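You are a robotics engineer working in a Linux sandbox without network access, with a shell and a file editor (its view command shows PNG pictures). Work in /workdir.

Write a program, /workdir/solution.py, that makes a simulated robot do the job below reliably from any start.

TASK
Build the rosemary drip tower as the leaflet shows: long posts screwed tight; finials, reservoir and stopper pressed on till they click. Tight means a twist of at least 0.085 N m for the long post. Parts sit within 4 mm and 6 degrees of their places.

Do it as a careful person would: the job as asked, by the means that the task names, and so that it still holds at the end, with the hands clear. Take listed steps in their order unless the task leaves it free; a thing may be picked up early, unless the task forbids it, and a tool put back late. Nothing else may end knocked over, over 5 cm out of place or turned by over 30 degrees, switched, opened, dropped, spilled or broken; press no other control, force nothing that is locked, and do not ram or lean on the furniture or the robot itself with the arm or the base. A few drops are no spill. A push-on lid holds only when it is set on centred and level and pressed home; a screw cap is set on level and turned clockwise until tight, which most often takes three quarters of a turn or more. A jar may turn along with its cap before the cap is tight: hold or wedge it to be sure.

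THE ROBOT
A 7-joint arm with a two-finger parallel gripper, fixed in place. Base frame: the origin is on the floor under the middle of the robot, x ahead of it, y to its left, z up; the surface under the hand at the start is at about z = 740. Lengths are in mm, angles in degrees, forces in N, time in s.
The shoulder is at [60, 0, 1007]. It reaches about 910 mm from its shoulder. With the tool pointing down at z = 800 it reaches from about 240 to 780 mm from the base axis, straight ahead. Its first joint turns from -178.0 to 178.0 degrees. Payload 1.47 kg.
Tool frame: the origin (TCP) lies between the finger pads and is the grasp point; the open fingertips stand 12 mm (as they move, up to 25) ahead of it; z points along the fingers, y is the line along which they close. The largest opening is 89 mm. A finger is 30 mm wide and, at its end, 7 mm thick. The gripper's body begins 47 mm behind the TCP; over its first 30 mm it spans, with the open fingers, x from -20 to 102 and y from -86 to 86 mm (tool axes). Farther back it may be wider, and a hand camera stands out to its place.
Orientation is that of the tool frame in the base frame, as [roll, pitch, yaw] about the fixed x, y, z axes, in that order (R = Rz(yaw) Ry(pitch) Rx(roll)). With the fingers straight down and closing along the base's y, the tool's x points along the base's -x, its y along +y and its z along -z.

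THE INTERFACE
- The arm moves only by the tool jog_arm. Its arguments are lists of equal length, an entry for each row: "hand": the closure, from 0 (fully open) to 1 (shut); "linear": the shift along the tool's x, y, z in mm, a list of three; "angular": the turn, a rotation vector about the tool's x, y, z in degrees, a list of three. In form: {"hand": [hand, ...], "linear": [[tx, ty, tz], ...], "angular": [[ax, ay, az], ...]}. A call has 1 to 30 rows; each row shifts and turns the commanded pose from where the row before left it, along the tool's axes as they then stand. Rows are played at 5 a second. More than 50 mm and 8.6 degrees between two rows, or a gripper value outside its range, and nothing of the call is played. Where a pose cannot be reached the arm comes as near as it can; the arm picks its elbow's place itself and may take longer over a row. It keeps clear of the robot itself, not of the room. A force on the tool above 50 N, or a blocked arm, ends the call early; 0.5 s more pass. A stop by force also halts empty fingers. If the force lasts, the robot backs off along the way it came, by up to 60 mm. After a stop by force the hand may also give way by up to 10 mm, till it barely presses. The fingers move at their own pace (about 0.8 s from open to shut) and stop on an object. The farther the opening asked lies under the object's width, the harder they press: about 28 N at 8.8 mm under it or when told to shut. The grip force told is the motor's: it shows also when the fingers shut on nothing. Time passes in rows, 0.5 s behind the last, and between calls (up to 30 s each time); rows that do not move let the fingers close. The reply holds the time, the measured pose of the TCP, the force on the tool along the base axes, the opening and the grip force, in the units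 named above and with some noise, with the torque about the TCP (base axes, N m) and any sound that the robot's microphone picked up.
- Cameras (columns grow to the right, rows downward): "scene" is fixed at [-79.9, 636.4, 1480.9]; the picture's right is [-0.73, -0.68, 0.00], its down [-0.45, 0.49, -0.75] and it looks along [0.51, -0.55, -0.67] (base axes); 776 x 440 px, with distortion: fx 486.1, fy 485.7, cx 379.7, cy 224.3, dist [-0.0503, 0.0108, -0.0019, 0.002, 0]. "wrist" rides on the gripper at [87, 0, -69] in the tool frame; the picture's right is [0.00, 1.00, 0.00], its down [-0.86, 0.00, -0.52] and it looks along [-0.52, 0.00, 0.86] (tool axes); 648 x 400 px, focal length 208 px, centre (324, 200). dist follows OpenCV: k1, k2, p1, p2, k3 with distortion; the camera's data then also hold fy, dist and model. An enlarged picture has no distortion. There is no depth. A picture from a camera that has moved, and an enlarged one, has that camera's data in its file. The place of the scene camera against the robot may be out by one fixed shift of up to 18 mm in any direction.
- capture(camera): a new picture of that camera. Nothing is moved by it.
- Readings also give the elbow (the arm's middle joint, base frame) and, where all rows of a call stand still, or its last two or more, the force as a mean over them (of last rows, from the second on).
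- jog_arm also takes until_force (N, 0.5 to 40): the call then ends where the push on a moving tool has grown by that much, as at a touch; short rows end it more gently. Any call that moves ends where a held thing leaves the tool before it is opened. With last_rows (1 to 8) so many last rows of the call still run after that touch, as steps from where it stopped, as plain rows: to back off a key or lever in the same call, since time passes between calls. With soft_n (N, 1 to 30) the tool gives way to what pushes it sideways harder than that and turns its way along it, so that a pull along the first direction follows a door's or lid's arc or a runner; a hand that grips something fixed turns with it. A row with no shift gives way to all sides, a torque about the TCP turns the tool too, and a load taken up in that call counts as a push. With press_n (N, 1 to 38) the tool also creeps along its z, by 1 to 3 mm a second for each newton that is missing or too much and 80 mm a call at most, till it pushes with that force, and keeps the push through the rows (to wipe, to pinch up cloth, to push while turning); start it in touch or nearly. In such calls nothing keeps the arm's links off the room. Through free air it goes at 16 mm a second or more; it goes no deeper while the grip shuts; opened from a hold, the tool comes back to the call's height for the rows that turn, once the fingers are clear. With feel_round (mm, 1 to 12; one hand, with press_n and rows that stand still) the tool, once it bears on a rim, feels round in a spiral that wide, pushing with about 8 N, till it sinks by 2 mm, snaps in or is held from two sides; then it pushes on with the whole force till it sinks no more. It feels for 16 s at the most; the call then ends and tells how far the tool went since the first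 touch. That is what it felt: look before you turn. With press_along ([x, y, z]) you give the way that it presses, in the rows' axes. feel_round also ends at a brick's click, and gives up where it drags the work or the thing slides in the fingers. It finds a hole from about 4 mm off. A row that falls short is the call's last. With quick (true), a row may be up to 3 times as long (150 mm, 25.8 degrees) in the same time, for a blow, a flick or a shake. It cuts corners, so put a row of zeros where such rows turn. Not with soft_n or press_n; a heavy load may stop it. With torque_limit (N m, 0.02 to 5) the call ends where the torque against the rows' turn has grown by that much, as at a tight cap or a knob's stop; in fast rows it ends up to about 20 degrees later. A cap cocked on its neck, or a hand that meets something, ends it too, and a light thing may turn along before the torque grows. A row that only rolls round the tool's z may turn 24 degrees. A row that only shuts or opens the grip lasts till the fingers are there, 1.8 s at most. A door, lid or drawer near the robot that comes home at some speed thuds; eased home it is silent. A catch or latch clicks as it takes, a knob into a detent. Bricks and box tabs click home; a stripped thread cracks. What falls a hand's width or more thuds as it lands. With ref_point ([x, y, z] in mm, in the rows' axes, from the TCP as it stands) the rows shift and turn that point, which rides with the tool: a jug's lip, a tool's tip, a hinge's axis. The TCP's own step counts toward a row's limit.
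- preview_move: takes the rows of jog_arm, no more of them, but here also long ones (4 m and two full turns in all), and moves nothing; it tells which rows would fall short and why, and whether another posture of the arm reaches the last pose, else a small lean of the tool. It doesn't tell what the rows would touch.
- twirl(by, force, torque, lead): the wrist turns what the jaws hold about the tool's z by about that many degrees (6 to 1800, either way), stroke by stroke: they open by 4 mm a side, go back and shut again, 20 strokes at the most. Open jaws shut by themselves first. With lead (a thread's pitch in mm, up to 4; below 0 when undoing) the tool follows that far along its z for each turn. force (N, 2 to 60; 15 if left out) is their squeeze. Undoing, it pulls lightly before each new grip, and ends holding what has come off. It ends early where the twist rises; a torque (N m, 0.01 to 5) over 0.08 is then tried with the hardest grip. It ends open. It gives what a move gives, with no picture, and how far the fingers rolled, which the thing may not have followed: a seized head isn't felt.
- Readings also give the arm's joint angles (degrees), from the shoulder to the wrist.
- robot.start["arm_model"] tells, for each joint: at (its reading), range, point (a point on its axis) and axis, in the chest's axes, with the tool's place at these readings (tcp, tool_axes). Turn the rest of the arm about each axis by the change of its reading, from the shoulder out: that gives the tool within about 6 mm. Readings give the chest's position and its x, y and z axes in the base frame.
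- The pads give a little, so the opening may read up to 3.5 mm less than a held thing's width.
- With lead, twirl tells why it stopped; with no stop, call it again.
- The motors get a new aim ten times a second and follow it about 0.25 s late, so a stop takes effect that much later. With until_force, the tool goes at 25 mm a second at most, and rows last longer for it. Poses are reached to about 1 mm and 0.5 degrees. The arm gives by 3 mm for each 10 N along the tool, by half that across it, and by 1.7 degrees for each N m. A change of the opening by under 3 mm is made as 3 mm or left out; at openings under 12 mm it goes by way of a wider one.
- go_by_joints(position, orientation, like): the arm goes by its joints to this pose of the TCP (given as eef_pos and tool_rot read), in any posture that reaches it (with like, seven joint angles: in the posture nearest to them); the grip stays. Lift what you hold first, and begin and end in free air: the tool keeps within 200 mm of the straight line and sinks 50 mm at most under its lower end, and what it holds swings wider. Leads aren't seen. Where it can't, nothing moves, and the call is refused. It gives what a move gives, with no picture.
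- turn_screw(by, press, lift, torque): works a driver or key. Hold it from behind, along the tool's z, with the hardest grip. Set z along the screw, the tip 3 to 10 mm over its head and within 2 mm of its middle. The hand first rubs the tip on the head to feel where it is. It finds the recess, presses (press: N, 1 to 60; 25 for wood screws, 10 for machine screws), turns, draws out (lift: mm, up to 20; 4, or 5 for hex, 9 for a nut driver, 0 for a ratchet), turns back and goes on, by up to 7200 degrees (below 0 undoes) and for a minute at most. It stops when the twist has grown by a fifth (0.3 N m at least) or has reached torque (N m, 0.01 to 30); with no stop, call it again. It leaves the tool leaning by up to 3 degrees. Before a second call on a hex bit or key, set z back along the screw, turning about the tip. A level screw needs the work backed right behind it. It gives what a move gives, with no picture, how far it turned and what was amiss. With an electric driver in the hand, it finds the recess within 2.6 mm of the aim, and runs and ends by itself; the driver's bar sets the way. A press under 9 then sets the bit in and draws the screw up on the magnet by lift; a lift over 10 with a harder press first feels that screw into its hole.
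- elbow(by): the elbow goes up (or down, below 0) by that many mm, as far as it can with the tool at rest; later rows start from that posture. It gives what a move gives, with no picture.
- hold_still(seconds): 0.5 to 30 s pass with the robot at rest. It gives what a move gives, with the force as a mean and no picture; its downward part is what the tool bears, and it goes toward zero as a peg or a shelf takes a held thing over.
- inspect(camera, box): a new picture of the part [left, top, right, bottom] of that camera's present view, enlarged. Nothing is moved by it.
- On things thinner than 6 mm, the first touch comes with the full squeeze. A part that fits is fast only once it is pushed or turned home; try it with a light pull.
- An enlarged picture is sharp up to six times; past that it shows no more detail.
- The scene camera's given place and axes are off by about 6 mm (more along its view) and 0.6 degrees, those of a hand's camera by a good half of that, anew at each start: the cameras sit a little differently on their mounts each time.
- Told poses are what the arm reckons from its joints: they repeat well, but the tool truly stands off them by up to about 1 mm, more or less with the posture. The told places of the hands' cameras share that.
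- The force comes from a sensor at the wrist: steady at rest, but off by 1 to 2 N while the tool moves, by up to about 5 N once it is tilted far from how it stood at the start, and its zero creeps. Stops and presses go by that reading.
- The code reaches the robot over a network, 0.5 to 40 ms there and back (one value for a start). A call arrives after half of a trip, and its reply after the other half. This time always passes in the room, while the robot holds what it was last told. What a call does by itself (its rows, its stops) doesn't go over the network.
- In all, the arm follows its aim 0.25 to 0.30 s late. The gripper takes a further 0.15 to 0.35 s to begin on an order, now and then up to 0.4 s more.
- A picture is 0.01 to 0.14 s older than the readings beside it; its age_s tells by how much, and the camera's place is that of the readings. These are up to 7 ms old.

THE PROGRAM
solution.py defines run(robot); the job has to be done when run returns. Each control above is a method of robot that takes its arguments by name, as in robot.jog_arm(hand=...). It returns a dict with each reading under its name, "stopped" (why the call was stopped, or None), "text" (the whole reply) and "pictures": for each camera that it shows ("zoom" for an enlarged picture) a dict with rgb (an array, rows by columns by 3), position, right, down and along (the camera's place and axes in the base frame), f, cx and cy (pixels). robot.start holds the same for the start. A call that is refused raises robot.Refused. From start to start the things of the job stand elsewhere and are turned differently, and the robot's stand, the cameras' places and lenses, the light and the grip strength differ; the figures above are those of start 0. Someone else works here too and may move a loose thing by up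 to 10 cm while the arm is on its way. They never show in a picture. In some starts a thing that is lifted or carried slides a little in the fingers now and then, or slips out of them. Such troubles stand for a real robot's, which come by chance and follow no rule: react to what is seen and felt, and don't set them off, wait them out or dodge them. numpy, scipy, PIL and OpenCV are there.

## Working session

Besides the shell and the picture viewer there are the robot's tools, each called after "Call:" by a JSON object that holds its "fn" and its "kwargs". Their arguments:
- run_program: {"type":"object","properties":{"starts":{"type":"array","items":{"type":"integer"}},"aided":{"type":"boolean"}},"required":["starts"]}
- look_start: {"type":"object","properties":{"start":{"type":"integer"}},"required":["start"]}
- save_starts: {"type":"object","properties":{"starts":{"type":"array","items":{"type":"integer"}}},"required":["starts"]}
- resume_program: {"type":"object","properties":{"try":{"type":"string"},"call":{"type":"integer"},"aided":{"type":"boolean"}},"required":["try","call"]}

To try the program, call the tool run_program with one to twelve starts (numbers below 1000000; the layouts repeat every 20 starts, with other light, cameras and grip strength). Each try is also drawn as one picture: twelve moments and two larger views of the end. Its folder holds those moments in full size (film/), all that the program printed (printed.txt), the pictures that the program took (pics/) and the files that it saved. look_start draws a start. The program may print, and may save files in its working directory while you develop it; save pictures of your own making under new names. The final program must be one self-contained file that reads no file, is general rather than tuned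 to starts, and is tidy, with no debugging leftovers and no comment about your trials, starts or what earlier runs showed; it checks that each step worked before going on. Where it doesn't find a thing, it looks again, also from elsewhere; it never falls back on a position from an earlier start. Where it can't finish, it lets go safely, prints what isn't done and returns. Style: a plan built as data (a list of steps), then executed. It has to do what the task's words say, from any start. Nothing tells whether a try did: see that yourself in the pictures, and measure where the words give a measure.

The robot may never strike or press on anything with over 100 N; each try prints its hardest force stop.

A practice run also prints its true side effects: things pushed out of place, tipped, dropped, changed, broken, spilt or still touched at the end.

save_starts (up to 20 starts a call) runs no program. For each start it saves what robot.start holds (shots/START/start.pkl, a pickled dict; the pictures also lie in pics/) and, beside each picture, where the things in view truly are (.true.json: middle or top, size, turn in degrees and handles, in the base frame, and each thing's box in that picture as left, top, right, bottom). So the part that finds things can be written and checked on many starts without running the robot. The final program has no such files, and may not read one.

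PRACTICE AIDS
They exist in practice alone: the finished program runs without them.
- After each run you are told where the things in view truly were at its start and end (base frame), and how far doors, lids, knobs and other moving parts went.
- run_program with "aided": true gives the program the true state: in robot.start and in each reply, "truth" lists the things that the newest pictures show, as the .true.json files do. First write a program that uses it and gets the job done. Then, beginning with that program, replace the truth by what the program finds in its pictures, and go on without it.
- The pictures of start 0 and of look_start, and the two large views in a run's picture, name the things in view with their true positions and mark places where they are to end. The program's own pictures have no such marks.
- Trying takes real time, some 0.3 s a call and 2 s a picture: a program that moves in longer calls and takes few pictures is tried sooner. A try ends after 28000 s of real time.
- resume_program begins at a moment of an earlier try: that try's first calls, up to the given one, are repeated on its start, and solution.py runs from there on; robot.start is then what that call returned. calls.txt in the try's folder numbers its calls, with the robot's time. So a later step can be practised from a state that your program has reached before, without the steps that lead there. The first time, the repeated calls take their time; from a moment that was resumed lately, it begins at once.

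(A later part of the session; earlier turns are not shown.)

```bash
cd /workdir && tail -n 42 src/b_kit.py | head -24; cat src/d_arm.py src/e_room.py
```

```text
@dataclass(eq=False)
class Thing:
    kind: Kind
    pose: np.ndarray
    fitted: bool = False    # whether it is part of the tower

    @property
    def middle(self):
        return apply(self.pose, [0, 0, self.kind.height / 2])

    @property
    def points(self):
        return apply(self.pose, self.kind.surface)

    @property
    def shape(self):
        return self.kind.solids, self.pose

    @property
    def lift(self):
        """How far above its grip the open hand is clear of it and has it in view."""
        return 26 + (self.kind.height - self.kind.tips if tilt(self.pose) < 45 else 2 * self.kind.radius)

    def level_distance(self, places):
# ---------------------------------------------------------------- the arm

FULL_OPENING = 88.8
PALM = [Block((-20, 27), (-52, 52), (-75, -47), 14), Block((-25, 31), (-52, 52), (-100, -75), 20),
        Block((-34, 34), (-52, 52), (-112, -100), 32), Block((-38, 38), (-52, 52), (-150, -112), 32),
        Block((-58, -30), (-18, 18), (-121, -79)), Block((30, 55), (-7, 7), (-135, -114)),
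        Block((55, 85), (-7, 7), (-118, -88)), Block((72, 112), (-20, 20), (-100, -60)),
        Block((-42, 42), (-42, 42), (-295, -150), 42)]
WRIST_POINT = [0, 0, -247]
LINK_RADIUS = 58.0


class Trouble(Exception):
    """A step can't go on as planned."""


class Missing(Trouble):
    """A part is nowhere to be seen."""


def knuckle(opening):
    """The y and z of a finger's pivot in the tool frame."""
    y = opening / 2 + 26
    return y, np.sqrt(55 ** 2 - (y - 35) ** 2) - 90.9


def fingertips(opening):
    return knuckle(opening)[1] + 61


def fingers(opening):
    (y, z), face, tip = knuckle(opening), opening / 2, fingertips(opening)
    sizes = [(16.5, (face, face + 7), (tip - 42, tip)), (9, (face + 7, face + 14), (tip - 42, tip - 8)),
             (15, (face + 3, y + 8), (z - 8, z + 22)), (8, (35, y + 18), (-98, z + 3))]
    return [Block((-half, half), side * np.array(across), along) for side in (1, -1) for half, across, along in sizes]


def pointing(yaw, lean=0.0):
    """The tool pointing down with its camera toward the yaw, then tipped toward its camera by the lean."""
    return spin(yaw) @ nudge([0, 0, 0, 180, 0, 0]) @ nudge([0, 0, 0, 0, lean, 0])


def tool_pose(reply):
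    return frame(reply["eef_pos"], Rotation.from_euler("xyz", reply["tool_rot"], degrees=True).as_matrix())


class Chain:
    """The arm's kinematics, for many postures at once."""

    def __init__(self, start):
        model = start["arm_model"]
        self.zero, self.range = np.array(model["at"]), np.array(model["range"])
        self.points = np.array(model["point"]) + start["chest position"]
        self.axes = np.array(model["axis"]) / np.linalg.norm(model["axis"], axis=1, keepdims=True)
        self.shoulder, self.tool = self.points[0], tool_pose(start)

    def forward(self, joints):
        """The tool's poses, and a point and the direction of each joint's axis."""
        poses, points, axes = np.tile(np.eye(4), (len(joints), 1, 1)), [], []
        for angles, point, axis in zip((joints - self.zero).T, self.points, self.axes):
            points.append(poses[:, :3, :3] @ point + poses[:, :3, 3])
            axes.append(poses[:, :3, :3] @ axis)
            poses[:, :3, :3] = poses[:, :3, :3] @ turn(angles[:, None] * axis)
            poses[:, :3, 3] = points[-1] - poses[:, :3, :3] @ point
        return poses @ self.tool, np.stack(points, 1), np.stack(axes, 1)

    def solve(self, poses):
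        """Joint angles with the elbow up, or else a little to one side; NaN where the pose is out of reach."""
        poses = np.array(poses)
        joints = np.full((len(poses), 7), np.nan)
        for twist in (0, 30, -30):
            left = np.isnan(joints[:, 0])
            if left.any():
                joints[left] = self.converge(poses[left], twist)
        return joints

    def converge(self, poses, twist):
        heading = bearing(((poses @ [*WRIST_POINT, 1])[:, :3] - self.shoulder).T)
        joints = np.tile([0.0, 0, twist, 100, 0, 70, 0], (len(poses), 1))
        joints[:, 0], joints[:, 6] = heading - twist, heading - bearing(poses[:, :, 1].T) - 90
        free = [0, 1, 3, 4, 5, 6]
        for _ in range(22):
            now, points, axes = self.forward(joints)
            turns = Rotation.from_matrix(poses[:, :3, :3] @ now[:, :3, :3].transpose(0, 2, 1)).as_rotvec()
            error = np.c_[poses[:, :3, 3] - now[:, :3, 3], 300 * turns]
            slopes = np.dstack([np.cross(axes, now[:, None, :3, 3] - points), 300 * axes])[:, free]
            step = np.degrees(np.linalg.solve(slopes @ slopes.transpose(0, 2, 1) + 100 * np.eye(6),
                                              slopes @ error[..., None])[..., 0])
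            joints[:, free] += step * 25 / np.maximum(np.abs(step).max(1, keepdims=True), 25)
        joints[:, 6] = (joints[:, 6] + 180) % 360 - 180
        within = ((joints > self.range[:, 0] + 4) & (joints < self.range[:, 1] - 4)).all(1)
        joints[~(within & (np.linalg.norm(error, axis=1) < 0.5) & (joints[:, 3] > 32))] = np.nan
        return joints

    def strain(self, joints):
        """The cost of postures: it grows toward a stretched or folded elbow, a straight wrist and the end stops."""
        over = [(joints[:, 3] - 150) / 12, (58 - joints[:, 3]) / 12, (25 - np.abs(joints[:, 5])) / 8,
                (np.abs(joints[:, 6]) - 150) / 20, np.abs(joints[:, 2]) / 25, np.abs(joints[:, 4]) / 100,
                (joints[:, 5] - 120) / 15]
        return np.nan_to_num((np.maximum(over, 0) ** 2).sum(0), nan=np.inf)


class Arm:
    """Moves the robot, and keeps its readings and the pose that it was last told to take."""

    def __init__(self, robot):
        self.robot, self.closure, self.clicked = robot, 0.0, False
        self.note(robot.start)
        self.aim = self.pose

    def note(self, reply, aim=None):
        self.reply, self.pose, self.joints = reply, tool_pose(reply), np.array(reply["joint angles"])
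        self.opening, self.force = reply["grip_width"], np.array(reply["force"])
        self.clicked = self.clicked or any(word in str(reply.get("heard")) for word in ("click", "snap"))
        astray = aim is None or reply["stopped"] or np.linalg.norm(aim[:3, 3] - self.pose[:3, 3]) > 50
        self.aim = self.pose if astray else aim
        return reply["stopped"]

    def play(self, poses, **options):
        """Passes through the poses; tells why it stopped, if it did."""
        for first in range(0, len(poses), 30):
            part = poses[first:first + 30]
            rows = [inverse(a) @ b for a, b in zip([self.aim] + part, part)]
            reply = self.robot.jog_arm(hand=[self.closure] * len(rows), linear=[r[:3, 3].tolist() for r in rows],
                                       angular=[turn_vector(r).tolist() for r in rows], **options)
            if self.note(reply, part[-1]):
                return reply["stopped"]
        return None

    def glide(self, goal, step=25.0, **options):
        """Goes straight to the goal in rows of about this length."""
        x = difference(goal, self.aim)
        count = int(max(np.linalg.norm(x[:3]) / step, np.linalg.norm(x[3:]) / 6)) + 1
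        return self.play([displaced(self.aim, x * (k + 1) / count) for k in range(count)], **options)

    def swing(self, goal, joints):
        angles = Rotation.from_matrix(goal[:3, :3]).as_euler("xyz", degrees=True)
        return self.note(self.robot.go_by_joints(position=goal[:3, 3].tolist(), orientation=angles.tolist(),
                                                 like=joints.tolist()), goal)

    def set_fingers(self, opening):
        self.closure = float(np.clip(1 - opening / FULL_OPENING, 0, 1))
        if abs(self.opening - opening) > 2:
            self.play([self.aim])


# ---------------------------------------------------------------- planning

LEANS = (0, 5, -5, 10, -10, 17, -17, 25, -25, 35, -35, 45)
SIDE_LEANS = (55, 65, 75, 90, 105, 120)
AZIMUTHS = np.arange(0, 360, 15)
SIGHT_LINE = np.array([-np.sin(np.radians(15)), 0, np.cos(np.radians(15))])
TRAVEL_GAP = 14.0
TRAVEL_HEIGHT = 85.0    # clears any loose part, also one that has been moved unseen
APPROACH_PLAY = 14.0
RELEASE_PLAY = 8.0
ROWS_PER_DEGREE = np.array([0.35, 0.35, 0.25, 0.25, 0.15, 0.15, 0.13])


def hand_shape(kind, play):
    """The space that the hand takes up as it opens this much wider than a part."""
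    return PALM + fingers(kind.width + play) + fingers(kind.width)


def grips(thing):
    """The tool poses, in the part's frame, with which it may be held; each may yet be turned about its axis."""
    kind, tip = thing.kind, fingertips(thing.kind.width)
    if tilt(thing.pose) < 45:
        for lean, side in product(LEANS, (1, -1) if kind.offset else (0,)):
            tool = pointing(0, lean)
            corners = apply(tool, [[-15, 0, tip], [15, 0, tip]])
            crossing = apply(tool, [-15 * np.clip(lean / 40, -0.85, 0.85), 0, tip])
            yield frame([-crossing[0], side * kind.offset, kind.tips - corners[:, 2].min()]) @ tool
    else:
        for lean, depth in product(SIDE_LEANS, {min(kind.width / 2 - 1.5, most) for most in (7, 16)}):
            tool = pointing(0, lean)
            corners = apply(tool, [[-15, 0, tip], [15, 0, tip]])
            corner = corners[corners[:, 0].argmax()]
            middle = corner[2] + (corners[:, 2].mean() - corner[2]) * max(0.2, 1 - abs(lean - 90) / 40)
            height = kind.waist - middle if kind.waist else kind.tips - corners[:, 2].min()
            if kind.waist or depth + 2 > np.ptp(corners[:, 0]):
                yield frame([depth - corner[0], 0, height]) @ tool


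@dataclass
class Carry:
    """How a part gets to its goal."""
    grip: np.ndarray    # the tool in the frame of the part where it rests
    turn: float         # how far the goal is turned about its axis to suit the arm
    cost: float


class Room:
    """What is known to be where, and how the arm can move among it."""

    def __init__(self, chain, table):
        self.chain, self.table, self.things, self.last_seen = chain, table, [], {}

    def lose(self, thing, how):
        """Forgets a part that has to be looked for again."""
        self.things.remove(thing)
        self.last_seen[thing.kind] = thing.middle
        raise Trouble(f"the {thing.kind.name} {how}")

    def obstacles(self, *left_out):
        return np.vstack([np.zeros((0, 3))] + [t.points for t in self.things if t not in left_out])

    def near(self, thing):
        """The shapes of the things that may hide some of this one."""
        return [t.shape for t in self.things if t is not thing and t.kind is not LEAFLET and apart(t.pose, thing.pose) < 160]

    def nearest(self, kind):
        """The loose part of this kind that is nearest to the robot."""
        loose = [thing for thing in self.things if thing.kind is kind and not thing.fitted]
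        if not loose:
            raise Missing(f"no {kind.name} can be found")
        return min(loose, key=lambda thing: apart(thing.pose, frame(self.chain.shoulder)))

    def has_space(self, thing):
        return all(other.level_distance(thing.points).min() > -4 for other in self.things if other.kind is not RACK)

    def add_rack(self):
        """Places the rack under the posts once all of them are known."""
        rows = [[t.pose[:3, 3] for t in self.things if t.kind is kind] for kind in (LONG_POST, SHORT_POST)]
        if sum(map(len, rows)) == 6 and not any(thing.kind is RACK for thing in self.things):
            one, other = np.mean(rows, axis=1)
            self.things.append(Thing(RACK, frame([*(one + other)[:2] / 2, TABLE_TOP]) @ spin(bearing(one - other) + 90)))

    def gaps(self, joints, blocks, points, load=None):
        """For each posture, the least gap between the robot with its load and the table, the wall or the points."""
        corners = np.vstack([block.corners for block in blocks])
        tall, gaps = points[points[:, 2] > TABLE_TOP + 60], []
        for pose, links, _ in zip(*self.chain.forward(joints)):
            hand, wrist = apply(inverse(self.table) @ pose, corners), apply(pose, WRIST_POINT)
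            found = [block_distance(blocks, apply(inverse(pose), points)), hand[:, 2].min(),
                     TABLE_HALF[0] + 45 - hand[:, 0].max(),
                     segment_distance(links[3], links[5], tall) - LINK_RADIUS,
                     segment_distance(links[5], wrist, tall) - LINK_RADIUS]
            if load:
                part = pose @ load.pose
                found += [block_distance([load.kind.hull], apply(inverse(part), points)),
                          apply(part, load.kind.surface)[:, 2].min() - TABLE_TOP]
            gaps.append(min(found))
        return np.array(gaps)

    def station_costs(self, poses, lift, blocks, points):
        """The cost of working at each pose, coming straight down to it from this high above."""
        low, slack, high = np.split(self.chain.solve([raised(p, h) for h in (0, 6, lift) for p in poses]), 3)
        slant = np.array([180 - tilt(pose) for pose in poses])
        costs = self.chain.strain(low) + self.chain.strain(high) + (slant / 20) ** 2 + np.abs(low[:, 6]) / 400
        costs[~(np.abs(high - low)[:, 4:].max(1) < 60) | np.isnan(slack[:, 0]) | (slant > 95)] = np.inf
        some = np.isfinite(costs)
        if some.any():
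            costs[some] += np.where(self.gaps(low[some], blocks, points) < 0.8, np.inf, 0)
            costs[some] += 12 * np.maximum(1 - self.gaps(slack[some], blocks, points) / 8, 0) ** 2
        return costs

    def plan_carry(self, thing, seat, lift, slant_weight=0.0):
        """The cheapest way to bring a part to its seat, or None."""
        kind, points, best = thing.kind, self.obstacles(thing), None
        taking, leaving = hand_shape(kind, APPROACH_PLAY), hand_shape(kind, RELEASE_PLAY)
        matching = np.subtract.outer(AZIMUTHS, AZIMUTHS) % (kind.symmetry or 1) == 0
        for grip in grips(thing):
            slant = 180 - tilt(grip)
            cost = slant_weight * slant
            if best and cost + (slant / 20) ** 2 > best.cost or block_distance(PALM, apply(inverse(grip), kind.surface)) < 4:
                continue
            picks = self.station_costs([thing.pose @ spin(a) @ grip for a in AZIMUTHS], thing.lift, taking, points)
            if not np.isfinite(picks).any():
                continue
            puts = self.station_costs([seat @ spin(a) @ grip for a in AZIMUTHS], lift, leaving, points)
            costs = np.where(matching, cost + picks[:, None] + puts, np.inf)
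            if costs.min() < (best.cost if best else np.inf):
                pick, put = AZIMUTHS[list(np.unravel_index(costs.argmin(), costs.shape))]
                best = Carry(spin(pick) @ grip, put - pick, costs.min())
        return best

    def plan_twirl(self, thing):
        """The upright grip on a post from which the wrist turns it best."""
        poses = [frame(thing.pose[:3, 3]) @ spin(a) @ next(grips(thing)) for a in AZIMUTHS]
        costs = self.station_costs(poses, thing.lift, hand_shape(thing.kind, APPROACH_PLAY), self.obstacles(thing))
        if not np.isfinite(costs).any():
            raise Trouble(f"the {thing.kind.name} can't be turned where it stands")
        return inverse(thing.pose) @ poses[costs.argmin()]

    def plan_press(self, thing):
        """The tool's pose with the fingertips on top of the part."""
        kind, poses = thing.kind, []
        for lean, yaw in product(LEANS[:9], AZIMUTHS):
            tool = pointing(yaw, lean)
            contact = apply(tool, [-11 * np.sign(lean), 0, fingertips(kind.crown)])
            poses.append(frame(apply(thing.pose, [0, 0, kind.height]) - contact) @ tool)
        costs = self.station_costs(poses, 25, PALM + fingers(kind.crown), self.obstacles(thing))
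        if not np.isfinite(costs).any():
            raise Trouble(f"the top of the {kind.name} is out of reach")
        return poses[np.argmin(costs + [0.1 * (180 - tilt(pose)) for pose in poses])]

    def viewpoint(self, target, camera, distance, yaws=(0, 45, -45, 90, -90)):
        """The easiest tool pose from which the camera sees the target from this far, or None."""
        poses, costs = [], []
        for yaw, lean in product(yaws, range(-15, 61, 8)):
            tool = pointing(bearing(target - self.chain.shoulder) + yaw, lean)
            poses.append(frame(target - apply(tool, camera + distance * SIGHT_LINE)) @ tool)
            costs.append(((lean - 15) / 15) ** 2 + abs(yaw) / 90)
        return self.easiest(poses, costs)

    def easiest(self, poses, costs):
        """Of the poses that the open hand can take in free air, the one of least cost, or None."""
        joints, points = self.chain.solve(poses), self.obstacles()
        costs = costs + self.chain.strain(joints)
        for k in np.argsort(costs):
            if np.isfinite(costs[k]) and self.gaps(joints[[k]], PALM + fingers(FULL_OPENING), points)[0] > 20:
                return poses[k]
        return None

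    def aloft(self, pose, height):
        """The pose raised to at least this height, and drawn in or out as far as the arm needs."""
        outward = (pose[:3, 3] - self.chain.shoulder) * [1, 1, 0]
        outward /= np.linalg.norm(outward)
        poses = [frame(outward * d) @ raised(pose, max(height - pose[2, 3], 0))
                 for d in (0, -30, 30, -60, 60, -100, 100, -150, -200)]
        return poses[np.argmin(self.chain.strain(self.chain.solve(poses)) + 0.7 * np.arange(len(poses)))]

    def route(self, start, joints, goal, opening, load=None):
        """The postures that lead to the goal by the lowest clear way."""
        points, blocks = self.obstacles(), PALM + fingers(opening)
        outline = np.vstack([block.corners for block in blocks] + ([load.points] if load else []))
        floor = TABLE_TOP + TRAVEL_HEIGHT + max(pose[2, 3] - apply(pose, outline)[:, 2].min() for pose in (start, goal))
        lowest, best = min(start[2, 3], goal[2, 3]), (2.0, None)
        for height in [0] * int(lowest > floor or apart(start, goal) < 25) + list(np.arange(max(lowest + 30, floor), 1350, 40)):
            way = [self.aloft(end, height) for end in (start, goal) if end[2, 3] < height] + [goal]
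            postures = np.vstack([joints, self.chain.solve(way)])
            if np.isnan(postures).any():
                continue
            path = np.vstack([np.linspace(a, b, int(np.abs(b - a) @ ROWS_PER_DEGREE * 1.5) + 2)
                              for a, b in zip(postures, postures[1:])])
            gaps = self.gaps(path, blocks, points, load)
            if gaps.min() >= min(TRAVEL_GAP, gaps[0] - 1, gaps[-1] - 1):
                return postures
            best = max(best, (gaps.min(), postures), key=lambda item: item[0])
        if best[1] is None:
            raise Trouble("there is no clear way for the arm")
        return best[1]

    def free_places(self, step, gap, *left_out):
        """Level places on the table, at least this far from the things on it."""
        places = grid(TABLE_HALF[0], step)
        places = apply(self.table, places[(np.abs(places[:, :2]) < TABLE_HALF - gap).all(1)]) * [1, 1, 0]
        for thing in self.things:
            if thing not in left_out and (gap > 10 or thing.kind is not RACK):
                places = places[thing.level_distance(places) > gap]
        return places

    def spare_spots(self, thing):
        """Poses on the table, best first, where a part may stand in easy reach with space round it."""
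        places = self.free_places(20.0, thing.kind.radius + 25, thing)
        reach = np.linalg.norm((places - self.chain.shoulder)[:, :2], axis=1)
        space = np.min([other.level_distance(places) for other in self.things if other is not thing], axis=0)
        way = np.linalg.norm((places - thing.middle)[:, :2], axis=1)
        order = np.argsort(np.abs(reach - 500) + 0.2 * way - 2 * np.minimum(space, 150))
        return [frame(place + [0, 0, TABLE_TOP]) for place in places[order[:80:8]]]


class Mover(Arm):
    """The arm on its ways through the room."""

    def __init__(self, robot, room):
        super().__init__(robot)
        self.room, self.load, self.load_width = room, None, 0.0
        self.free_height, self.deepest = 0.0, 0.0

    @property
    def holding(self):
        return self.load is not None and self.opening > self.load_width - 4

    def check(self, stopped):
        if self.load and not self.holding:
            raise Trouble(f"the {self.load.kind.name} slipped from the fingers")
        if stopped:
            raise Trouble(f"the arm was stopped: {stopped}")

    def travel(self, goal):
        """Goes to the goal by the joints; where that is refused, it takes the same way in rows."""
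        self.free_height = 0.0
        postures = self.room.route(self.pose, self.joints, goal, self.opening, self.load)
        for start, end in zip(postures, postures[1:]):
            legs = np.linspace(start, end, int(abs(end[0] - start[0]) / 55) + 2)
            for first, last in zip(legs, legs[1:]):
                poses = self.room.chain.forward(np.linspace(first, last, int(np.abs(last - first) @ ROWS_PER_DEGREE) + 2))[0]
                if np.abs(last - first).max() > 0.2:
                    try:
                        self.check(self.swing(poses[-1], last))
                    except self.robot.Refused:
                        self.check(self.glide(poses[0]) or self.play(list(poses[1:])))
        self.free_height = goal[2, 3]

    def retreat(self):
        """Rises straight up into free air."""
        self.glide(raised(self.aim, max(self.free_height - self.aim[2, 3], 20)), 15, until_force=25)
```

```bash
cd /workdir && cat src/f_eyes.py
```

```text
# ---------------------------------------------------------------- looking

SEARCH_ORDER = ([BASE], [SHELF], [LONG_POST, SHORT_POST],
                [DISH, CARAFE, CUP, FILTER, POD, LID, FINIAL, VALVE, RESERVOIR, STOPPER])
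SURVEY = [(u, -200) for u in (440, 220, 0, -220, -440)] + [(u, 60) for u in (-440, -220, 0, 220, 440)]
SECOND_SURVEY = [(u, -280) for u in (-330, 0, 330)] + [(u, -40) for u in (520, 310, 100, -100, -310, -520)]
# Yaw, lean, sideways offset and height of the tool for the pictures that show how the camera is mounted.
CALIBRATION = [(-135, 0, 0, 150), (-90, 0, -35, 85), (-45, 0, 0, 150), (0, 30, 0, 110),
               (45, 0, 0, 150), (90, 0, -35, 85), (135, 0, 0, 150)]
LEAST_SCORE = 0.33
SEEN = 0.4      # the share of a shape's edges that a picture has to show


def rests(kind, upset):
    """The ways in which a part may rest on the table."""
    upright = [standing(kind)] * (upset or kind is not RESERVOIR)
    topples = kind is RESERVOIR or upset and kind.height > 20 and kind is not VALVE
    return upright + [spin(a) @ lying(kind) for a in AZIMUTHS if topples]


def surroundings(points, margin):
    return np.vstack([points + shift for shift in circle(margin, 0, 8)])


class Eyes:
    """Takes pictures with the wrist camera and keeps the room's things up to date."""

    def __init__(self, robot, mover, parts):
        self.robot, self.mover, self.room, self.parts = robot, mover, mover.room, parts
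        self.lens = Picture(robot.start["pictures"]["wrist"])
        self.camera, self.mount = inverse(mover.pose) @ self.lens.told, np.eye(4)

    def photograph(self, points):
        """A picture enlarged so that it just takes in the points."""
        size = self.lens.size
        uv = np.clip(self.lens.pixels(apply(inverse(self.mover.pose @ self.camera @ self.mount), points)), 0, size)
        half = size / 2 * np.clip((np.ptp(uv, axis=0) / size).max(), 1 / 6, 1)
        middle = np.clip((uv.min(0) + uv.max(0)) / 2, half, size - half)
        time.sleep(0.3)
        reply = self.robot.inspect(camera="wrist", box=np.r_[middle - half, middle + half].round().tolist())
        picture = Picture(reply["pictures"]["zoom"], self.mount)
        picture.cover(fingers(self.mover.opening), self.tool(picture))
        return picture

    def tool(self, picture):
        return picture.told @ inverse(self.camera)

    def tour(self, targets, distance, radius, yaws=(0, 45, -45, 90, -90)):
        """A picture of the surroundings of each target that can be seen."""
        pictures = []
        self.mover.set_fingers(FULL_OPENING)
        for target in targets:
            pose = self.room.viewpoint(target, self.camera[:3, 3], distance, yaws)
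            if pose is not None:
                self.mover.travel(pose)
                pictures.append(self.photograph(target + circle(radius, 0, 12)))
        return pictures

    def look_from_both_sides(self, target, distance, radius):
        return [picture for side in (1, -1)
                for picture in self.tour([target], distance, radius, side * np.array([60, 35, 90]))]

    def survey(self, stations):
        return self.tour(apply(self.room.table, [(u, v, 0) for u, v in stations]), 440, 215)

    def missing(self, kind):
        return self.parts.count(kind) - sum(thing.kind is kind for thing in self.room.things)

    def take_stock(self, pictures, order=SEARCH_ORDER, upset=False):
        """Adds the missing parts that the pictures show to the room."""
        for kinds in order:
            if not any(map(self.missing, kinds)):
                continue
            places = tinted_places(pictures, self.room.free_places(6.0, 4.0))
            found = [(score, Thing(kind, pose)) for kind in kinds if self.missing(kind)
                     for score, pose in candidates(pictures, kind, rests(kind, upset), places)]
            for score, thing in sorted(found, key=lambda item: -item[0]):
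                if score > LEAST_SCORE and self.missing(thing.kind) and self.room.has_space(thing):
                    if thing.kind.symmetry:
                        thing.pose = best_turn(pictures, thing.kind, thing.pose)
                    thing.pose = self.fit_loose(pictures, thing, thing.pose)[0]
                    self.room.things.append(thing)
            self.room.add_rack()

    def fit_loose(self, pictures, thing, pose):
        twist = 5 if tilt(pose) > 45 else 2 if thing.kind.symmetry else 0
        return fit_pose(pictures, thing.kind.solids, pose, [2, 2, 0.5, 0, 0, twist], self.room.near(thing),
                        pivot=frame(Thing(thing.kind, pose).middle))

    def calibrate(self):
        """Finds how the camera sits on its mount, from pictures of the nearest shelf from all sides."""
        shelf = self.room.nearest(SHELF)
        target, pictures = apply(shelf.pose, [0, 0, SHELF.height]), []
        heading = bearing(target - self.room.chain.shoulder)
        for yaw, lean, aside, height in CALIBRATION:
            options = list(product((0, 10, 20, 30), (0, 40, 80)))
            pose = self.room.easiest([frame(target) @ spin(heading) @ nudge([0, 0, 0, 0, -out, 0])
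                                      @ pointing(yaw, lean) @ frame([0, aside, -height - more])
                                      for out, more in options], [out / 10 + more / 20 for out, more in options])
            if pose is not None:
                self.mover.travel(pose)
                pictures.append(self.photograph(target + circle(84, 0, 12)))
        x, found = fit_edges(lambda x: [(p, p.told @ nudge(x[:6]), SHELF.solids, displaced(shelf.pose, x[6:]), ())
                                        for p in pictures],
                             [2.5, 2.5, 2.5, 0.5, 0.5, 0.5, 6, 6, 0.3, 0, 0, 3], (24, 16, 10, 6, 4, 3, 2, 2))
        if found < 0.55 or len(pictures) < 4:
            raise Trouble("the pictures of the shelf don't agree")
        self.mount = nudge(x[:6])

    def learn_room(self):
        """Finds the leaflet, the camera's mount and the parts."""
        pictures = self.survey(SURVEY)
        self.room.things = [Thing(LEAFLET, find_leaflet(pictures, self.room.table))]
        self.take_stock(pictures, SEARCH_ORDER[:3])
        self.calibrate()
        del self.room.things[1:]
        for picture in pictures:
            picture.pose = picture.told @ self.mount
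        self.take_stock(pictures)
        if any(map(self.missing, self.parts)):
            self.take_stock(self.survey(SECOND_SURVEY), upset=True)

    def find(self, kind):
        """A loose part of this kind; a missing one is looked for near where it was, then all over the table."""
        around = np.r_[self.room.last_seen.get(kind, self.room.table[:3, 3])[:2], TABLE_TOP]
        tours = [lambda: self.tour([around], 330, 160, (0, 45)) + self.tour([around], 330, 160, (-60, -90, 90)),
                 lambda: self.survey(SURVEY), lambda: self.survey(SECOND_SURVEY)]
        for tour in tours:
            if self.missing(kind):
                self.update_stock(tour())
        return self.room.nearest(kind)

    def update_stock(self, pictures):
        """Finds missing parts, upset ones too, and follows those that no longer show where they were."""
        gone = [t for t in self.room.things if t.kind in self.parts and not t.fitted
                and any(p.lookup(t.points)[2].all() for p in pictures)
                and best_shift(pictures, t.kind, t.pose, grid(3, 1.0), self.room.near(t))[0] < LEAST_SCORE / 2]
        self.room.things = [thing for thing in self.room.things if thing not in gone]
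        self.take_stock(pictures, upset=True)
        for thing in gone:
            if self.missing(thing.kind) and self.room.has_space(thing):
                self.room.things.append(thing)

    def locate(self, thing):
        """Corrects the pose of a loose part from close by; tells whether it is still there."""
        picture = self.photograph(surroundings(thing.points[::5], 14))
        score, pose = best_shift([picture], thing.kind, thing.pose, grid(7, 0.5), self.room.near(thing))
        pose, found = self.fit_loose([picture], thing, pose)
        if found > SEEN:
            thing.pose = pose
        return found > SEEN

    def locate_load(self):
        """Corrects the pose of the held part in the hand, where it may have slid."""
        load, kind = self.mover.load, self.mover.load.kind
        tip = fingertips(kind.width)
        picture = self.photograph(surroundings(apply(self.mover.pose, load.points[load.points[:, 2] > tip - 30][::5]), 12))
        tool = self.tool(picture)
        pads, expected = tool @ frame([0, 0, tip - 6]), tool @ load.pose
        sight = (expected - picture.pose)[:3, 3] / np.linalg.norm((expected - picture.pose)[:3, 3])

        def fit(guess):
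            pose, found = fit_pose([picture], kind.solids, guess, [1.5, 0.3, 1, 0.3, 1, 0.5], (), (8, 5, 3, 2, 2), pads)
            slide = difference(pose, expected)
            doubt = 0.006 * np.linalg.norm(slide[:3]) + 0.012 * np.linalg.norm(slide[3:])
            return found - doubt - 0.7 * abs(slide[:3] @ sight) / kind.width, pose

        slides = grid(14, 0.7)[:, [0, 2, 1]] @ tool[:3, :3].T
        swung = [pads @ nudge([0, 0, 0, 0, a, 0]) @ inverse(pads) @ expected for a in np.arange(-24, 25, 2)]
        guesses = [*likeliest([picture], kind.solids, swung, slides, 3),
                   *likeliest([picture], kind.solids, [expected], slides[np.abs(slides @ sight) < 1], 1)]
        merit, pose = fit(expected)
        merit, pose = max([(merit + 0.04, pose), *map(fit, guesses)], key=lambda item: item[0])
        if merit < SEEN - 0.1:
            return
        if kind.symmetry:
            pose = fit_pose([picture], kind.solids, best_turn([picture], kind, pose, 10), [0.2, 0.2, 0, 0, 0, 2], pivot=pose)[0]
        load.pose = inverse(tool) @ pose

    def locate_seated(self, pictures, thing, seat, entry):
        """Corrects the pose of a part that was put on its seat, askew or not; tells whether it shows."""
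        kind, others = thing.kind, self.room.near(thing)

        def best(guesses, spread):
            fits = [fit_pose(pictures, kind.solids, guess, [*spread, bool(kind.symmetry)], others, (8, 5, 3, 2, 2))
                    for guess in guesses]
            return max(fits, key=lambda item: item[1])

        pose, found = best([raised(seat, h) for h in {0, round(thing.pose[2, 3] - seat[2, 3])}], [1, 1, 1.5, 1, 1])
        if len(pictures) > 1:
            leans = np.vstack([[0, 0, 0], circle(5, 0, 8), circle(10, 0, 12), circle(16, 0, 16), circle(22, 0, 20)])
            shifts = np.vstack([grid(9, 1.5) + [0, 0, h] for h in np.arange(0, entry + 6, 1.5)])
            guesses = likeliest(pictures, kind.solids[:1], [displaced(seat, np.r_[0, 0, 0, a]) for a in leans], shifts, 4)
            askew, shown = best(guesses, [2, 2, 2, 3, 3])
            if shown > max(found + 0.1, SEEN + 0.1):
                pose, found = askew, shown
        if found > SEEN:
            thing.pose = frame(pose[:3, 3], seat[:3, :3]) if tilt(pose) < 3 else pose
        return found > SEEN

    def tower(self):
        """All that is built, and its solids in the frame of the base."""
        things = [thing for thing in self.room.things if thing.fitted]
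        return things, [solid.moved(inverse(things[0].pose) @ t.pose) for t in things for solid in t.kind.solids]

    def locate_tower(self, pictures, others=(), guess=None):
        """Corrects the pose of all that is built; tells whether it shows."""
        things, solids = self.tower()
        base = things[0].pose
        guess = base if guess is None else guess
        pose, found = fit_pose(pictures, solids, raised(guess, TABLE_TOP - guess[2, 3]), [1.5, 1.5, 0.4, 0, 0, 1.5],
                               others, (8, 5, 3, 2, 2))
        if found > SEEN:
            for thing in things:
                thing.pose = pose @ inverse(base) @ thing.pose
        return found > SEEN

    def find_tower(self):
        """Looks at the tower from two sides, and looks round for it if it isn't where it was."""
        things, solids = self.tower()
        base = things[0].pose
        target = apply(base, [0, 0, max(thing.points[:, 2].max() for thing in things) / 2 - TABLE_TOP / 2])
        for distance, radius in ((240 + target[2] - TABLE_TOP, 110), (420, 200)):
            pictures = self.look_from_both_sides(target, distance, radius)
            if pictures and self.locate_tower(pictures):
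                return
            guess = best_shift(pictures, BASE, base, grid(radius - 80, 2.0))[1]
            guess = max((guess @ spin(a) for a in np.arange(-60, 60, 1.5)),
                        key=lambda pose: edge_match(pictures, solids[1:], pose, grid(2, 1.0)).max())
            if pictures and self.locate_tower(pictures, guess=guess):
                return
        raise Trouble("the tower can't be found")
```

```bash
cd /workdir && cat src/g_work.py src/h_plan.py; cat dev/r2.py dev/brief.py
```

```text
# ---------------------------------------------------------------- working

TOUCH = 6.0         # the push at which a part counts as resting
GRIP_PUSH = 12.0    # the push that the fingers can give without sliding
HARDEST_PUSH = 41.0
WEDGED = 2.2        # the sideways force at which a part counts as caught on a rim
TIGHT = 0.13        # N m, with a margin over the 0.085 that is asked for
THREAD_PITCH = 1.5
SLANT_WEIGHTS = {"rest": 0.0, "screw": 1.0, "click": 0.1}
STEEPEST = {"rest": 46, "screw": 76, "click": 46}
ATTEMPTS = 10
# Where a part is tried when it meets a flat face that tells nothing of the way in.
PECKS = np.vstack([circle(1.6, 0, 6)[[0, 3, 1, 4, 2, 5]], circle(3, 0, 6)[[0, 3, 1, 4, 2, 5]] @ turn([0, 0, 30])])


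@dataclass
class Step:
    name: str
    kind: Kind
    on: tuple               # the parts that carry it
    height: float           # of its foot above the table
    entry: float            # how far it goes into or over them
    finish: str = "rest"    # rest, screw or click
    at: tuple = (0, 0)      # its place on them


class Hand:
    """Takes, carries, pushes and releases parts."""

    def __init__(self, mover, eyes):
        self.mover, self.eyes, self.room = mover, eyes, mover.room

    def grasp(self, thing, grip):
        mover, kind = self.mover, thing.kind
        mover.set_fingers(kind.width + APPROACH_PLAY)
        mover.travel(raised(thing.pose @ grip, thing.lift))
        if not self.eyes.locate(thing):
            self.room.lose(thing, "isn't where it was")
        tool = thing.pose @ grip
        mover.check(mover.glide(raised(tool, thing.lift - 15)))
        if mover.glide(tool, 5, until_force=8):
            self.room.lose(thing, "can't be reached by the fingers")
        mover.set_fingers(0)
        if abs(mover.opening - kind.width) > 4.5:
            mover.set_fingers(max(mover.opening, kind.width) + RELEASE_PLAY)
            self.room.lose(thing, "isn't between the fingers")
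        mover.load, mover.load_width = Thing(kind, inverse(mover.pose) @ thing.pose), mover.opening
        self.room.things.remove(thing)

    def pick(self, thing, grip):
        self.grasp(thing, grip)
        self.mover.check(self.mover.glide(raised(self.mover.aim, thing.lift), 15))

    def lower(self, place, entry):
        """Lowers the hand till it touches; returns how far above its place it ends."""
        mover = self.mover
        near = raised(place, entry + 4)
        if mover.aim[2, 3] < near[2, 3] or not mover.glide(near, 5, until_force=TOUCH):
            mover.check(None)
            mover.glide(raised(place, -6), max(1.0, (entry + 10) / 29), until_force=TOUCH)
        mover.check(None)
        return mover.pose[2, 3] - place[2, 3]

    def push(self, place, free, hardest, is_done):
        """Pushes down in growing stages till it is done; returns the force that it came to.

        The arm gives sideways under the load, so each stage aims off by as much as the last one gave.
        """
        mover, stopped = self.mover, None
        while not (stopped or is_done()) and (mover.force - free)[2] < hardest and mover.aim[2, 3] > place[2, 3] - 35:
            lead = difference(mover.aim, mover.pose)
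            lead[2] = mover.aim[2, 3] - place[2, 3] - np.clip((hardest - (mover.force - free)[2]) / 3, 1.5, 3.5)
            stopped = mover.glide(displaced(place, lead), 1.5)
        force, mover.deepest = mover.force - free, mover.pose[2, 3]
        mover.glide(raised(place, mover.pose[2, 3] - place[2, 3] + 0.3), 3)
        return force

    def enter(self, place, entry, free):
        """Lowers the held part till it is well into its seat, feeling its way; returns the place that it found."""
        mover, aimed, pecks = self.mover, place, iter(PECKS)
        engaged = place[2, 3] + entry - min(7, entry / 2)

        def through_or_wedged():
            return mover.pose[2, 3] < engaged or np.hypot(*(mover.force - free)[:2]) > WEDGED

        for _ in PECKS:
            self.lower(place, entry)
            if mover.pose[2, 3] < engaged:
                return place
            sideways = self.push(place, free, GRIP_PUSH, through_or_wedged) * [1, 1, 0]
            if mover.deepest > engaged:
                guided = np.linalg.norm(sideways) > WEDGED
                place = frame(0.8 * sideways / np.linalg.norm(sideways)) @ place if guided else frame(next(pecks)) @ aimed
                clear = raised(mover.aim, 6)
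                mover.check(mover.play([raised(mover.aim, 3), clear, raised(place, clear[2, 3] - place[2, 3])]))
        raise Trouble(f"the {mover.load.kind.name} doesn't go in")

    def let_go(self, lift):
        mover, load = self.mover, self.mover.load
        thing, mover.load = Thing(load.kind, mover.pose @ load.pose), None
        mover.set_fingers(load.kind.width + RELEASE_PLAY)
        self.room.things.append(thing)
        mover.check(mover.glide(raised(mover.aim, lift), 15))
        return thing

    def set_down(self, spots=None):
        """Stands the held part on the first spare spot that the arm can reach."""
        mover, load = self.mover, self.mover.load
        self.eyes.locate_load()
        for spot in spots or self.room.spare_spots(Thing(load.kind, mover.pose @ load.pose)):
            lift = Thing(load.kind, spot).lift
            costs = self.room.station_costs([spot @ spin(a) @ inverse(load.pose) for a in AZIMUTHS], lift,
                                            hand_shape(load.kind, RELEASE_PLAY), self.room.obstacles())
            if np.isfinite(costs).any():
                spot = spot @ spin(AZIMUTHS[costs.argmin()])
                mover.travel(raised(spot @ inverse(load.pose), lift))
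                self.eyes.locate_load()
                place = spot @ inverse(load.pose)
                mover.check(mover.glide(raised(place, lift - 3)))
                self.lower(raised(place, -20), 24)
                self.let_go(lift).pose = spot
                return
        raise Trouble(f"there is no place to put the {load.kind.name} down")

    def stage(self, thing):
        """Stands a part where the arm can take it from straight above; tells whether there was a way to."""
        spots = self.room.spare_spots(thing)
        for k, spot in enumerate(spots[:5]):
            carry = self.room.plan_carry(thing, spot, Thing(thing.kind, spot).lift)
            if carry:
                self.pick(thing, carry.grip)
                self.set_down(spots[k:] + spots[:k])
                return True
        return False

    def empty(self):
        """Gets the hand empty and into free air; returns what has fallen from it, if anything has."""
        mover, load, fallen = self.mover, self.mover.load, None
        mover.play([mover.aim] * 2)
        if load and not mover.holding:
            if mover.opening > 5:   # it hangs by a thinner end
                load.pose = load.pose @ frame([0, 0, load.kind.tips + 4 - load.kind.height])
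                mover.load_width = mover.opening
            else:
                fallen, mover.load = Thing(load.kind, mover.pose @ load.pose), None
                self.room.last_seen[load.kind] = fallen.middle
        mover.retreat()
        if mover.load:
            self.set_down()
        return fallen


class Builder:
    """Carries out the steps of a plan."""

    def __init__(self, robot, plan):
        self.robot, self.built = robot, {}
        self.room = Room(Chain(robot.start), find_table(robot.start["pictures"]["scene"]))
        self.mover = Mover(robot, self.room)
        self.eyes = Eyes(robot, self.mover, [BASE] + [step.kind for step in plan])
        self.hand = Hand(self.mover, self.eyes)

    def prepare(self):
        self.mover.check(self.mover.glide(raised(self.mover.aim, max(1080 - self.mover.aim[2, 3], 0))))
        self.eyes.learn_room()
        self.built["base"] = self.room.nearest(BASE)
        self.built["base"].fitted = True
        self.eyes.find_tower()

    def seat(self, step):
        base = self.built["base"].pose
        middle = np.mean([apply(self.built[name].pose, [*step.at, 0]) for name in step.on], axis=0)
        return frame([*middle[:2], base[2, 3] + step.height], base[:3, :3])

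    def hover(self, step):
        """How far above its seat the part, and later the empty hand, is clear of the tower."""
        seat = self.seat(step)
        top = max(t.points[:, 2].max() for t in self.built.values() if apart(t.pose, seat) < 70)
        return max(top + 22 - seat[2, 3], Thing(step.kind, seat).lift)

    def storey(self, step):
        """Points that span the tower at the height of a seat."""
        return apply(self.built["base"].pose, circle(72, step.height + step.entry / 2, 12))

    def on_seat(self, step):
        """The part that already sits on the step's seat, home or not, or None."""
        seat = self.seat(step)
        return next((t for t in self.room.things if t.kind is step.kind and not t.fitted and apart(t.pose, seat) < 15
                     and -4 < t.pose[2, 3] - seat[2, 3] < step.entry + 8), None)

    def bring(self, step, turn):
        """Takes the held part over its seat; returns the tool's pose with the part seated."""
        mover, load, lift = self.mover, self.mover.load, self.hover(step)
        gripped = load.pose

        def place():
            return self.seat(step) @ spin(turn) @ inverse(load.pose)

        for _ in range(3):
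            planned = place()
            mover.travel(raised(planned, lift))
            load.pose = gripped
            self.eyes.locate_load()
            picture = self.eyes.photograph(self.storey(step))
            if not self.eyes.locate_tower([picture], [(step.kind.solids, self.eyes.tool(picture) @ load.pose)]):
                raise Trouble("the tower isn't where it was")
            if np.abs(difference(place(), planned)).max() < 2.5:
                break
        else:
            load.pose = gripped
        joints = self.room.chain.solve([place()])
        if np.isnan(joints).any() or self.room.gaps(joints, hand_shape(step.kind, 4), self.room.obstacles())[0] <= 0:
            raise Trouble(f"the {step.kind.name} sits badly in the hand")
        mover.check(mover.glide(raised(place(), lift - 3)))
        return place()

    def push_home(self, step, place, free, hardest):
        """Pushes till the part clicks or is down, as the step asks; returns how far above its place it stays."""
        mover = self.mover
        self.hand.push(place, free, hardest,
                       lambda: mover.clicked if step.finish == "click" else mover.pose[2, 3] < place[2, 3] + 1.2)
        return mover.deepest - place[2, 3]

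    def tighten(self):
        """Turns the held post clockwise till it is tight; tells whether it is."""
        for _ in range(3):
            stopped = self.mover.note(self.robot.twirl(by=1440, force=20, torque=TIGHT, lead=THREAD_PITCH))
            if stopped:
                return "twist" in stopped
        return False

    def put_on(self, step, thing, carry):
        """Takes a part to its seat and as far home as this grip can; tells whether it is home."""
        mover = self.mover
        self.hand.pick(thing, carry.grip)
        place = self.bring(step, carry.turn)
        free = mover.force
        place = self.hand.enter(place, step.entry, free)
        if step.finish == "screw":
            return tilt(mover.load.pose) > 178.5 and apart(mover.load.pose, frame()) < 1.5 and self.tighten()
        short = self.push_home(step, place, free, GRIP_PUSH)
        return mover.clicked if step.finish == "click" else short < 1.2

    def press(self, step, thing):
        """Presses a part with the fingertips; tells whether it is home."""
        mover, above = self.mover, thing.pose[2, 3] - self.seat(step)[2, 3]
        place = raised(self.room.plan_press(thing), -above)
        mover.travel(raised(place, above + 25))
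        mover.set_fingers(step.kind.crown)
        mover.check(mover.glide(raised(place, above + 12)))
        free = mover.force
        if self.hand.lower(place, above + 2) < -5:
            self.room.lose(thing, "isn't under the fingertips")
        short = self.push_home(step, place, free, HARDEST_PUSH)
        thing.pose = raised(thing.pose, max(short, 0) - above)
        mover.check(mover.glide(raised(place, above + 30), 15))
        mover.set_fingers(50)
        return mover.clicked if step.finish == "click" else short < 2.5

    def check_seat(self, step, thing):
        """Looks at a part that was put on its seat, in doubt also from aside; tells whether it is in its place."""
        kind = step.kind

        def seat():
            turned = bearing((inverse(self.seat(step)) @ thing.pose)[:, 0])
            return self.seat(step) @ spin(kind.symmetry * round(turned / (kind.symmetry or 1)))

        def in_place():
            return apart(thing.pose, seat()) < 2.5 and abs(thing.pose[2, 3] - seat()[2, 3]) < 3 and tilt(thing.pose) < 3

        pictures = [self.eyes.photograph(np.vstack([surroundings(thing.points[::5], 15), self.storey(step)]))]
        self.eyes.locate_tower(pictures, [thing.shape])
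        if self.eyes.locate_seated(pictures, thing, seat(), step.entry) and in_place():
            return True
        pictures += self.eyes.look_from_both_sides(thing.middle, 170, kind.radius + 35)
        if not self.eyes.locate_seated(pictures, thing, seat(), step.entry):
            self.room.lose(thing, "doesn't show on its seat")
        return in_place()

    def attempt(self, step):
        """Gets a part nearer to being fitted; tells whether it now is."""
        thing, seat, lift = self.on_seat(step), self.seat(step), self.hover(step)
        started = (thing and apart(thing.pose, seat) < 2.5 and tilt(thing.pose) < 6
                   and thing.pose[2, 3] - seat[2, 3] < max(step.entry - 2.5, 2))
        if started and step.finish == "screw":
            self.hand.grasp(thing, self.room.plan_twirl(thing))
            home = self.tighten()
        elif started:
            home = self.press(step, thing)
        else:
            thing = thing or self.eyes.find(step.kind)
            carry = self.room.plan_carry(thing, seat, lift, SLANT_WEIGHTS[step.finish])
            if (carry is None or 180 - tilt(carry.grip) > STEEPEST[step.finish]) and self.hand.stage(thing):
                return False
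            if carry is None:
                raise Missing(f"the {step.kind.name} can't be taken where it lies")
            home = self.put_on(step, thing, carry)
        if self.mover.load:
            thing = self.hand.let_go(lift)
        if self.check_seat(step, thing) and home:
            thing.pose[2, 3], thing.fitted = self.seat(step)[2, 3], True
            self.built[step.name] = thing
        return thing.fitted

    def recover(self, step):
        """Frees the hand after a trouble and looks at the tower, and at the seat if the part fell on it."""
        carried = self.mover.load
        fallen = self.hand.empty()
        if fallen and apart(fallen.pose, self.seat(step)) < 15:
            fallen.pose[:3, 3] = self.seat(step)[:3, 3]
            self.room.things.append(fallen)
            self.check_seat(step, fallen)
        elif carried and not fallen:
            self.eyes.find_tower()

    def perform(self, step):
        """Fits a part, trying again after a trouble."""
        self.mover.clicked, troubled = False, False
        for _ in range(ATTEMPTS):
            try:
                if troubled:
                    self.recover(step)
                troubled = False
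                if self.attempt(step):
                    return
            except Missing:
                raise
            except (Trouble, self.robot.Refused) as trouble:
                print(f"{step.name}: {trouble}")
                troubled = True
        raise Trouble(f"the {step.name} can't be fitted")

    def withdraw(self):
        """Puts down what is held and takes the open hand clear of everything."""
        self.hand.empty()
        self.mover.travel(self.room.aloft(self.mover.pose, self.mover.pose[2, 3] + 30))
        self.mover.set_fingers(FULL_OPENING)


# ---------------------------------------------------------------- the plan

LONG_POSTS = tuple(f"long post {n}" for n in (1, 2, 3))
SHORT_POSTS = tuple(f"short post {n}" for n in (1, 2, 3))
PLAN = [
    *(Step(name, LONG_POST, ("base",), 23.0, 12, "screw", at) for name, at in zip(LONG_POSTS, POST_SPOTS)),
    Step("drip dish", DISH, ("base",), 19.0, 3),
    Step("carafe", CARAFE, ("drip dish",), 22.9, 11),
    Step("lower shelf", SHELF, LONG_POSTS, 128.0, 24),
    Step("infusion cup", CUP, ("lower shelf",), 104.2, 34),
    Step("steel filter", FILTER, ("infusion cup",), 122.1, 42),
    Step("rosemary pod", POD, ("steel filter",), 126.0, 48),
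    Step("spreader lid", LID, ("rosemary pod",), 174.3, 9),
    *(Step(name, SHORT_POST, (post,), 138.0, 14) for name, post in zip(SHORT_POSTS, LONG_POSTS)),
    Step("upper shelf", SHELF, SHORT_POSTS, 208.0, 20),
    *(Step(f"finial {n}", FINIAL, (post,), 218.0, 10, "click") for n, post in enumerate(SHORT_POSTS, 1)),
    Step("drip valve", VALVE, ("upper shelf",), 207.1, 11),
    Step("reservoir", RESERVOIR, ("drip valve",), 238.0, 11, "click"),
    Step("stopper", STOPPER, ("reservoir",), 302.8, 11.4, "click"),
]


def run(robot):
    builder = Builder(robot, PLAN)
    try:
        builder.prepare()
        for step in PLAN:
            builder.perform(step)
    except (Trouble, robot.Refused) as trouble:
        print(trouble)
    try:
        builder.withdraw()
    except (Trouble, robot.Refused) as trouble:
        print(trouble)
    undone = [step.name for step in PLAN if step.name not in builder.built]
    print("Not done: " + ", ".join(undone) if undone else "The tower is built.")

def run(robot):
    robot = Spy(robot)
    try:
        b = make_builder(robot); m = b.mover
        if not b.built:
            b.prepare(); report(b.room); say('mount', b.eyes.mount[:3, 3], turn_vector(b.eyes.mount)); save_state(b, 'prepared')
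        for step in PLAN:
            if step.name in b.built: continue
            try: b.perform(step)
            except Trouble as e:
                print('FAILED', e); break
            save_state(b, step.name); finish()
        b.withdraw()
    except Exception:
        print(traceback.format_exc()[-400:])
    finish()
# brief.py RUN [from] : one line per step
import sys,glob,re
d=sorted(glob.glob(f'/workdir/runs/{sys.argv[1]}*'))
for d in d:
    print('#',d.split('/')[-1]); line=''; lastH=-1
    for l in open(d+'/dev.txt'):
        n=int(l[1:l.index(']')].split()[0]); t=l[l.index(']')+1:].strip()
        if len(sys.argv)>2 and n<int(sys.argv[2]): continue
        m=re.match(r'fit (\w+) found (\S+) shift \[(.*?)\] turn \[(.*?)\]',t)
        if m:
            sh=[float(x) for x in m[3].split()]; tu=[float(x) for x in m[4].split()]
            if m[1]=='fit' and n==lastH: continue
            if m[1]=='fit': lastH=n
            line+=f" {dict(fit_loose='P',locate_load='H',locate_tower='T',settled='S',best='S',fit='H').get(m[1],m[1])}{m[2][1:]}"
            if max(map(abs,sh))>2 or max(map(abs,tu))>2: line+='(%.1f %.1f %.1f|%.0f %.0f %.0f)'%(*sh,*tu)
        elif t.startswith('plan'): line+=' '+(re.sub(r"plan .*cost (\S+) lean (\d+).*",r"c\1/\2",t) if 'cost' in t else 'noplan')
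        elif t.startswith('short'): line+=' s'+t[6:]
        elif t.startswith('=== STATE'): print(n,t[10:]+':'+line); line=''
        elif t.startswith(('REFUSED','TROUBLE','LOAD','PECK')): line+=f' !{n} '+t.replace('TROUBLE ','')[:90]+'!'
        elif t.startswith('twirl'): line+=' tw'+re.search(r"rolled': (\d+)",t)[1]+('*' if 'twist' in t else '')
        elif "'heard': 'snap'" in t: line+=' snap%.0f'%float(re.search(r'F \[.*?,.*?,(.*?)\]',t)[1])
        elif 'sound' in t or 'heard' in t or 'feel_round' in t or 'left' in t: line+=f' <{n} '+re.search(r'F (\[.*?\])',t)[1]+t[t.index(' w '):][8:].strip()[:110]+'>'
    print('..',line)
```

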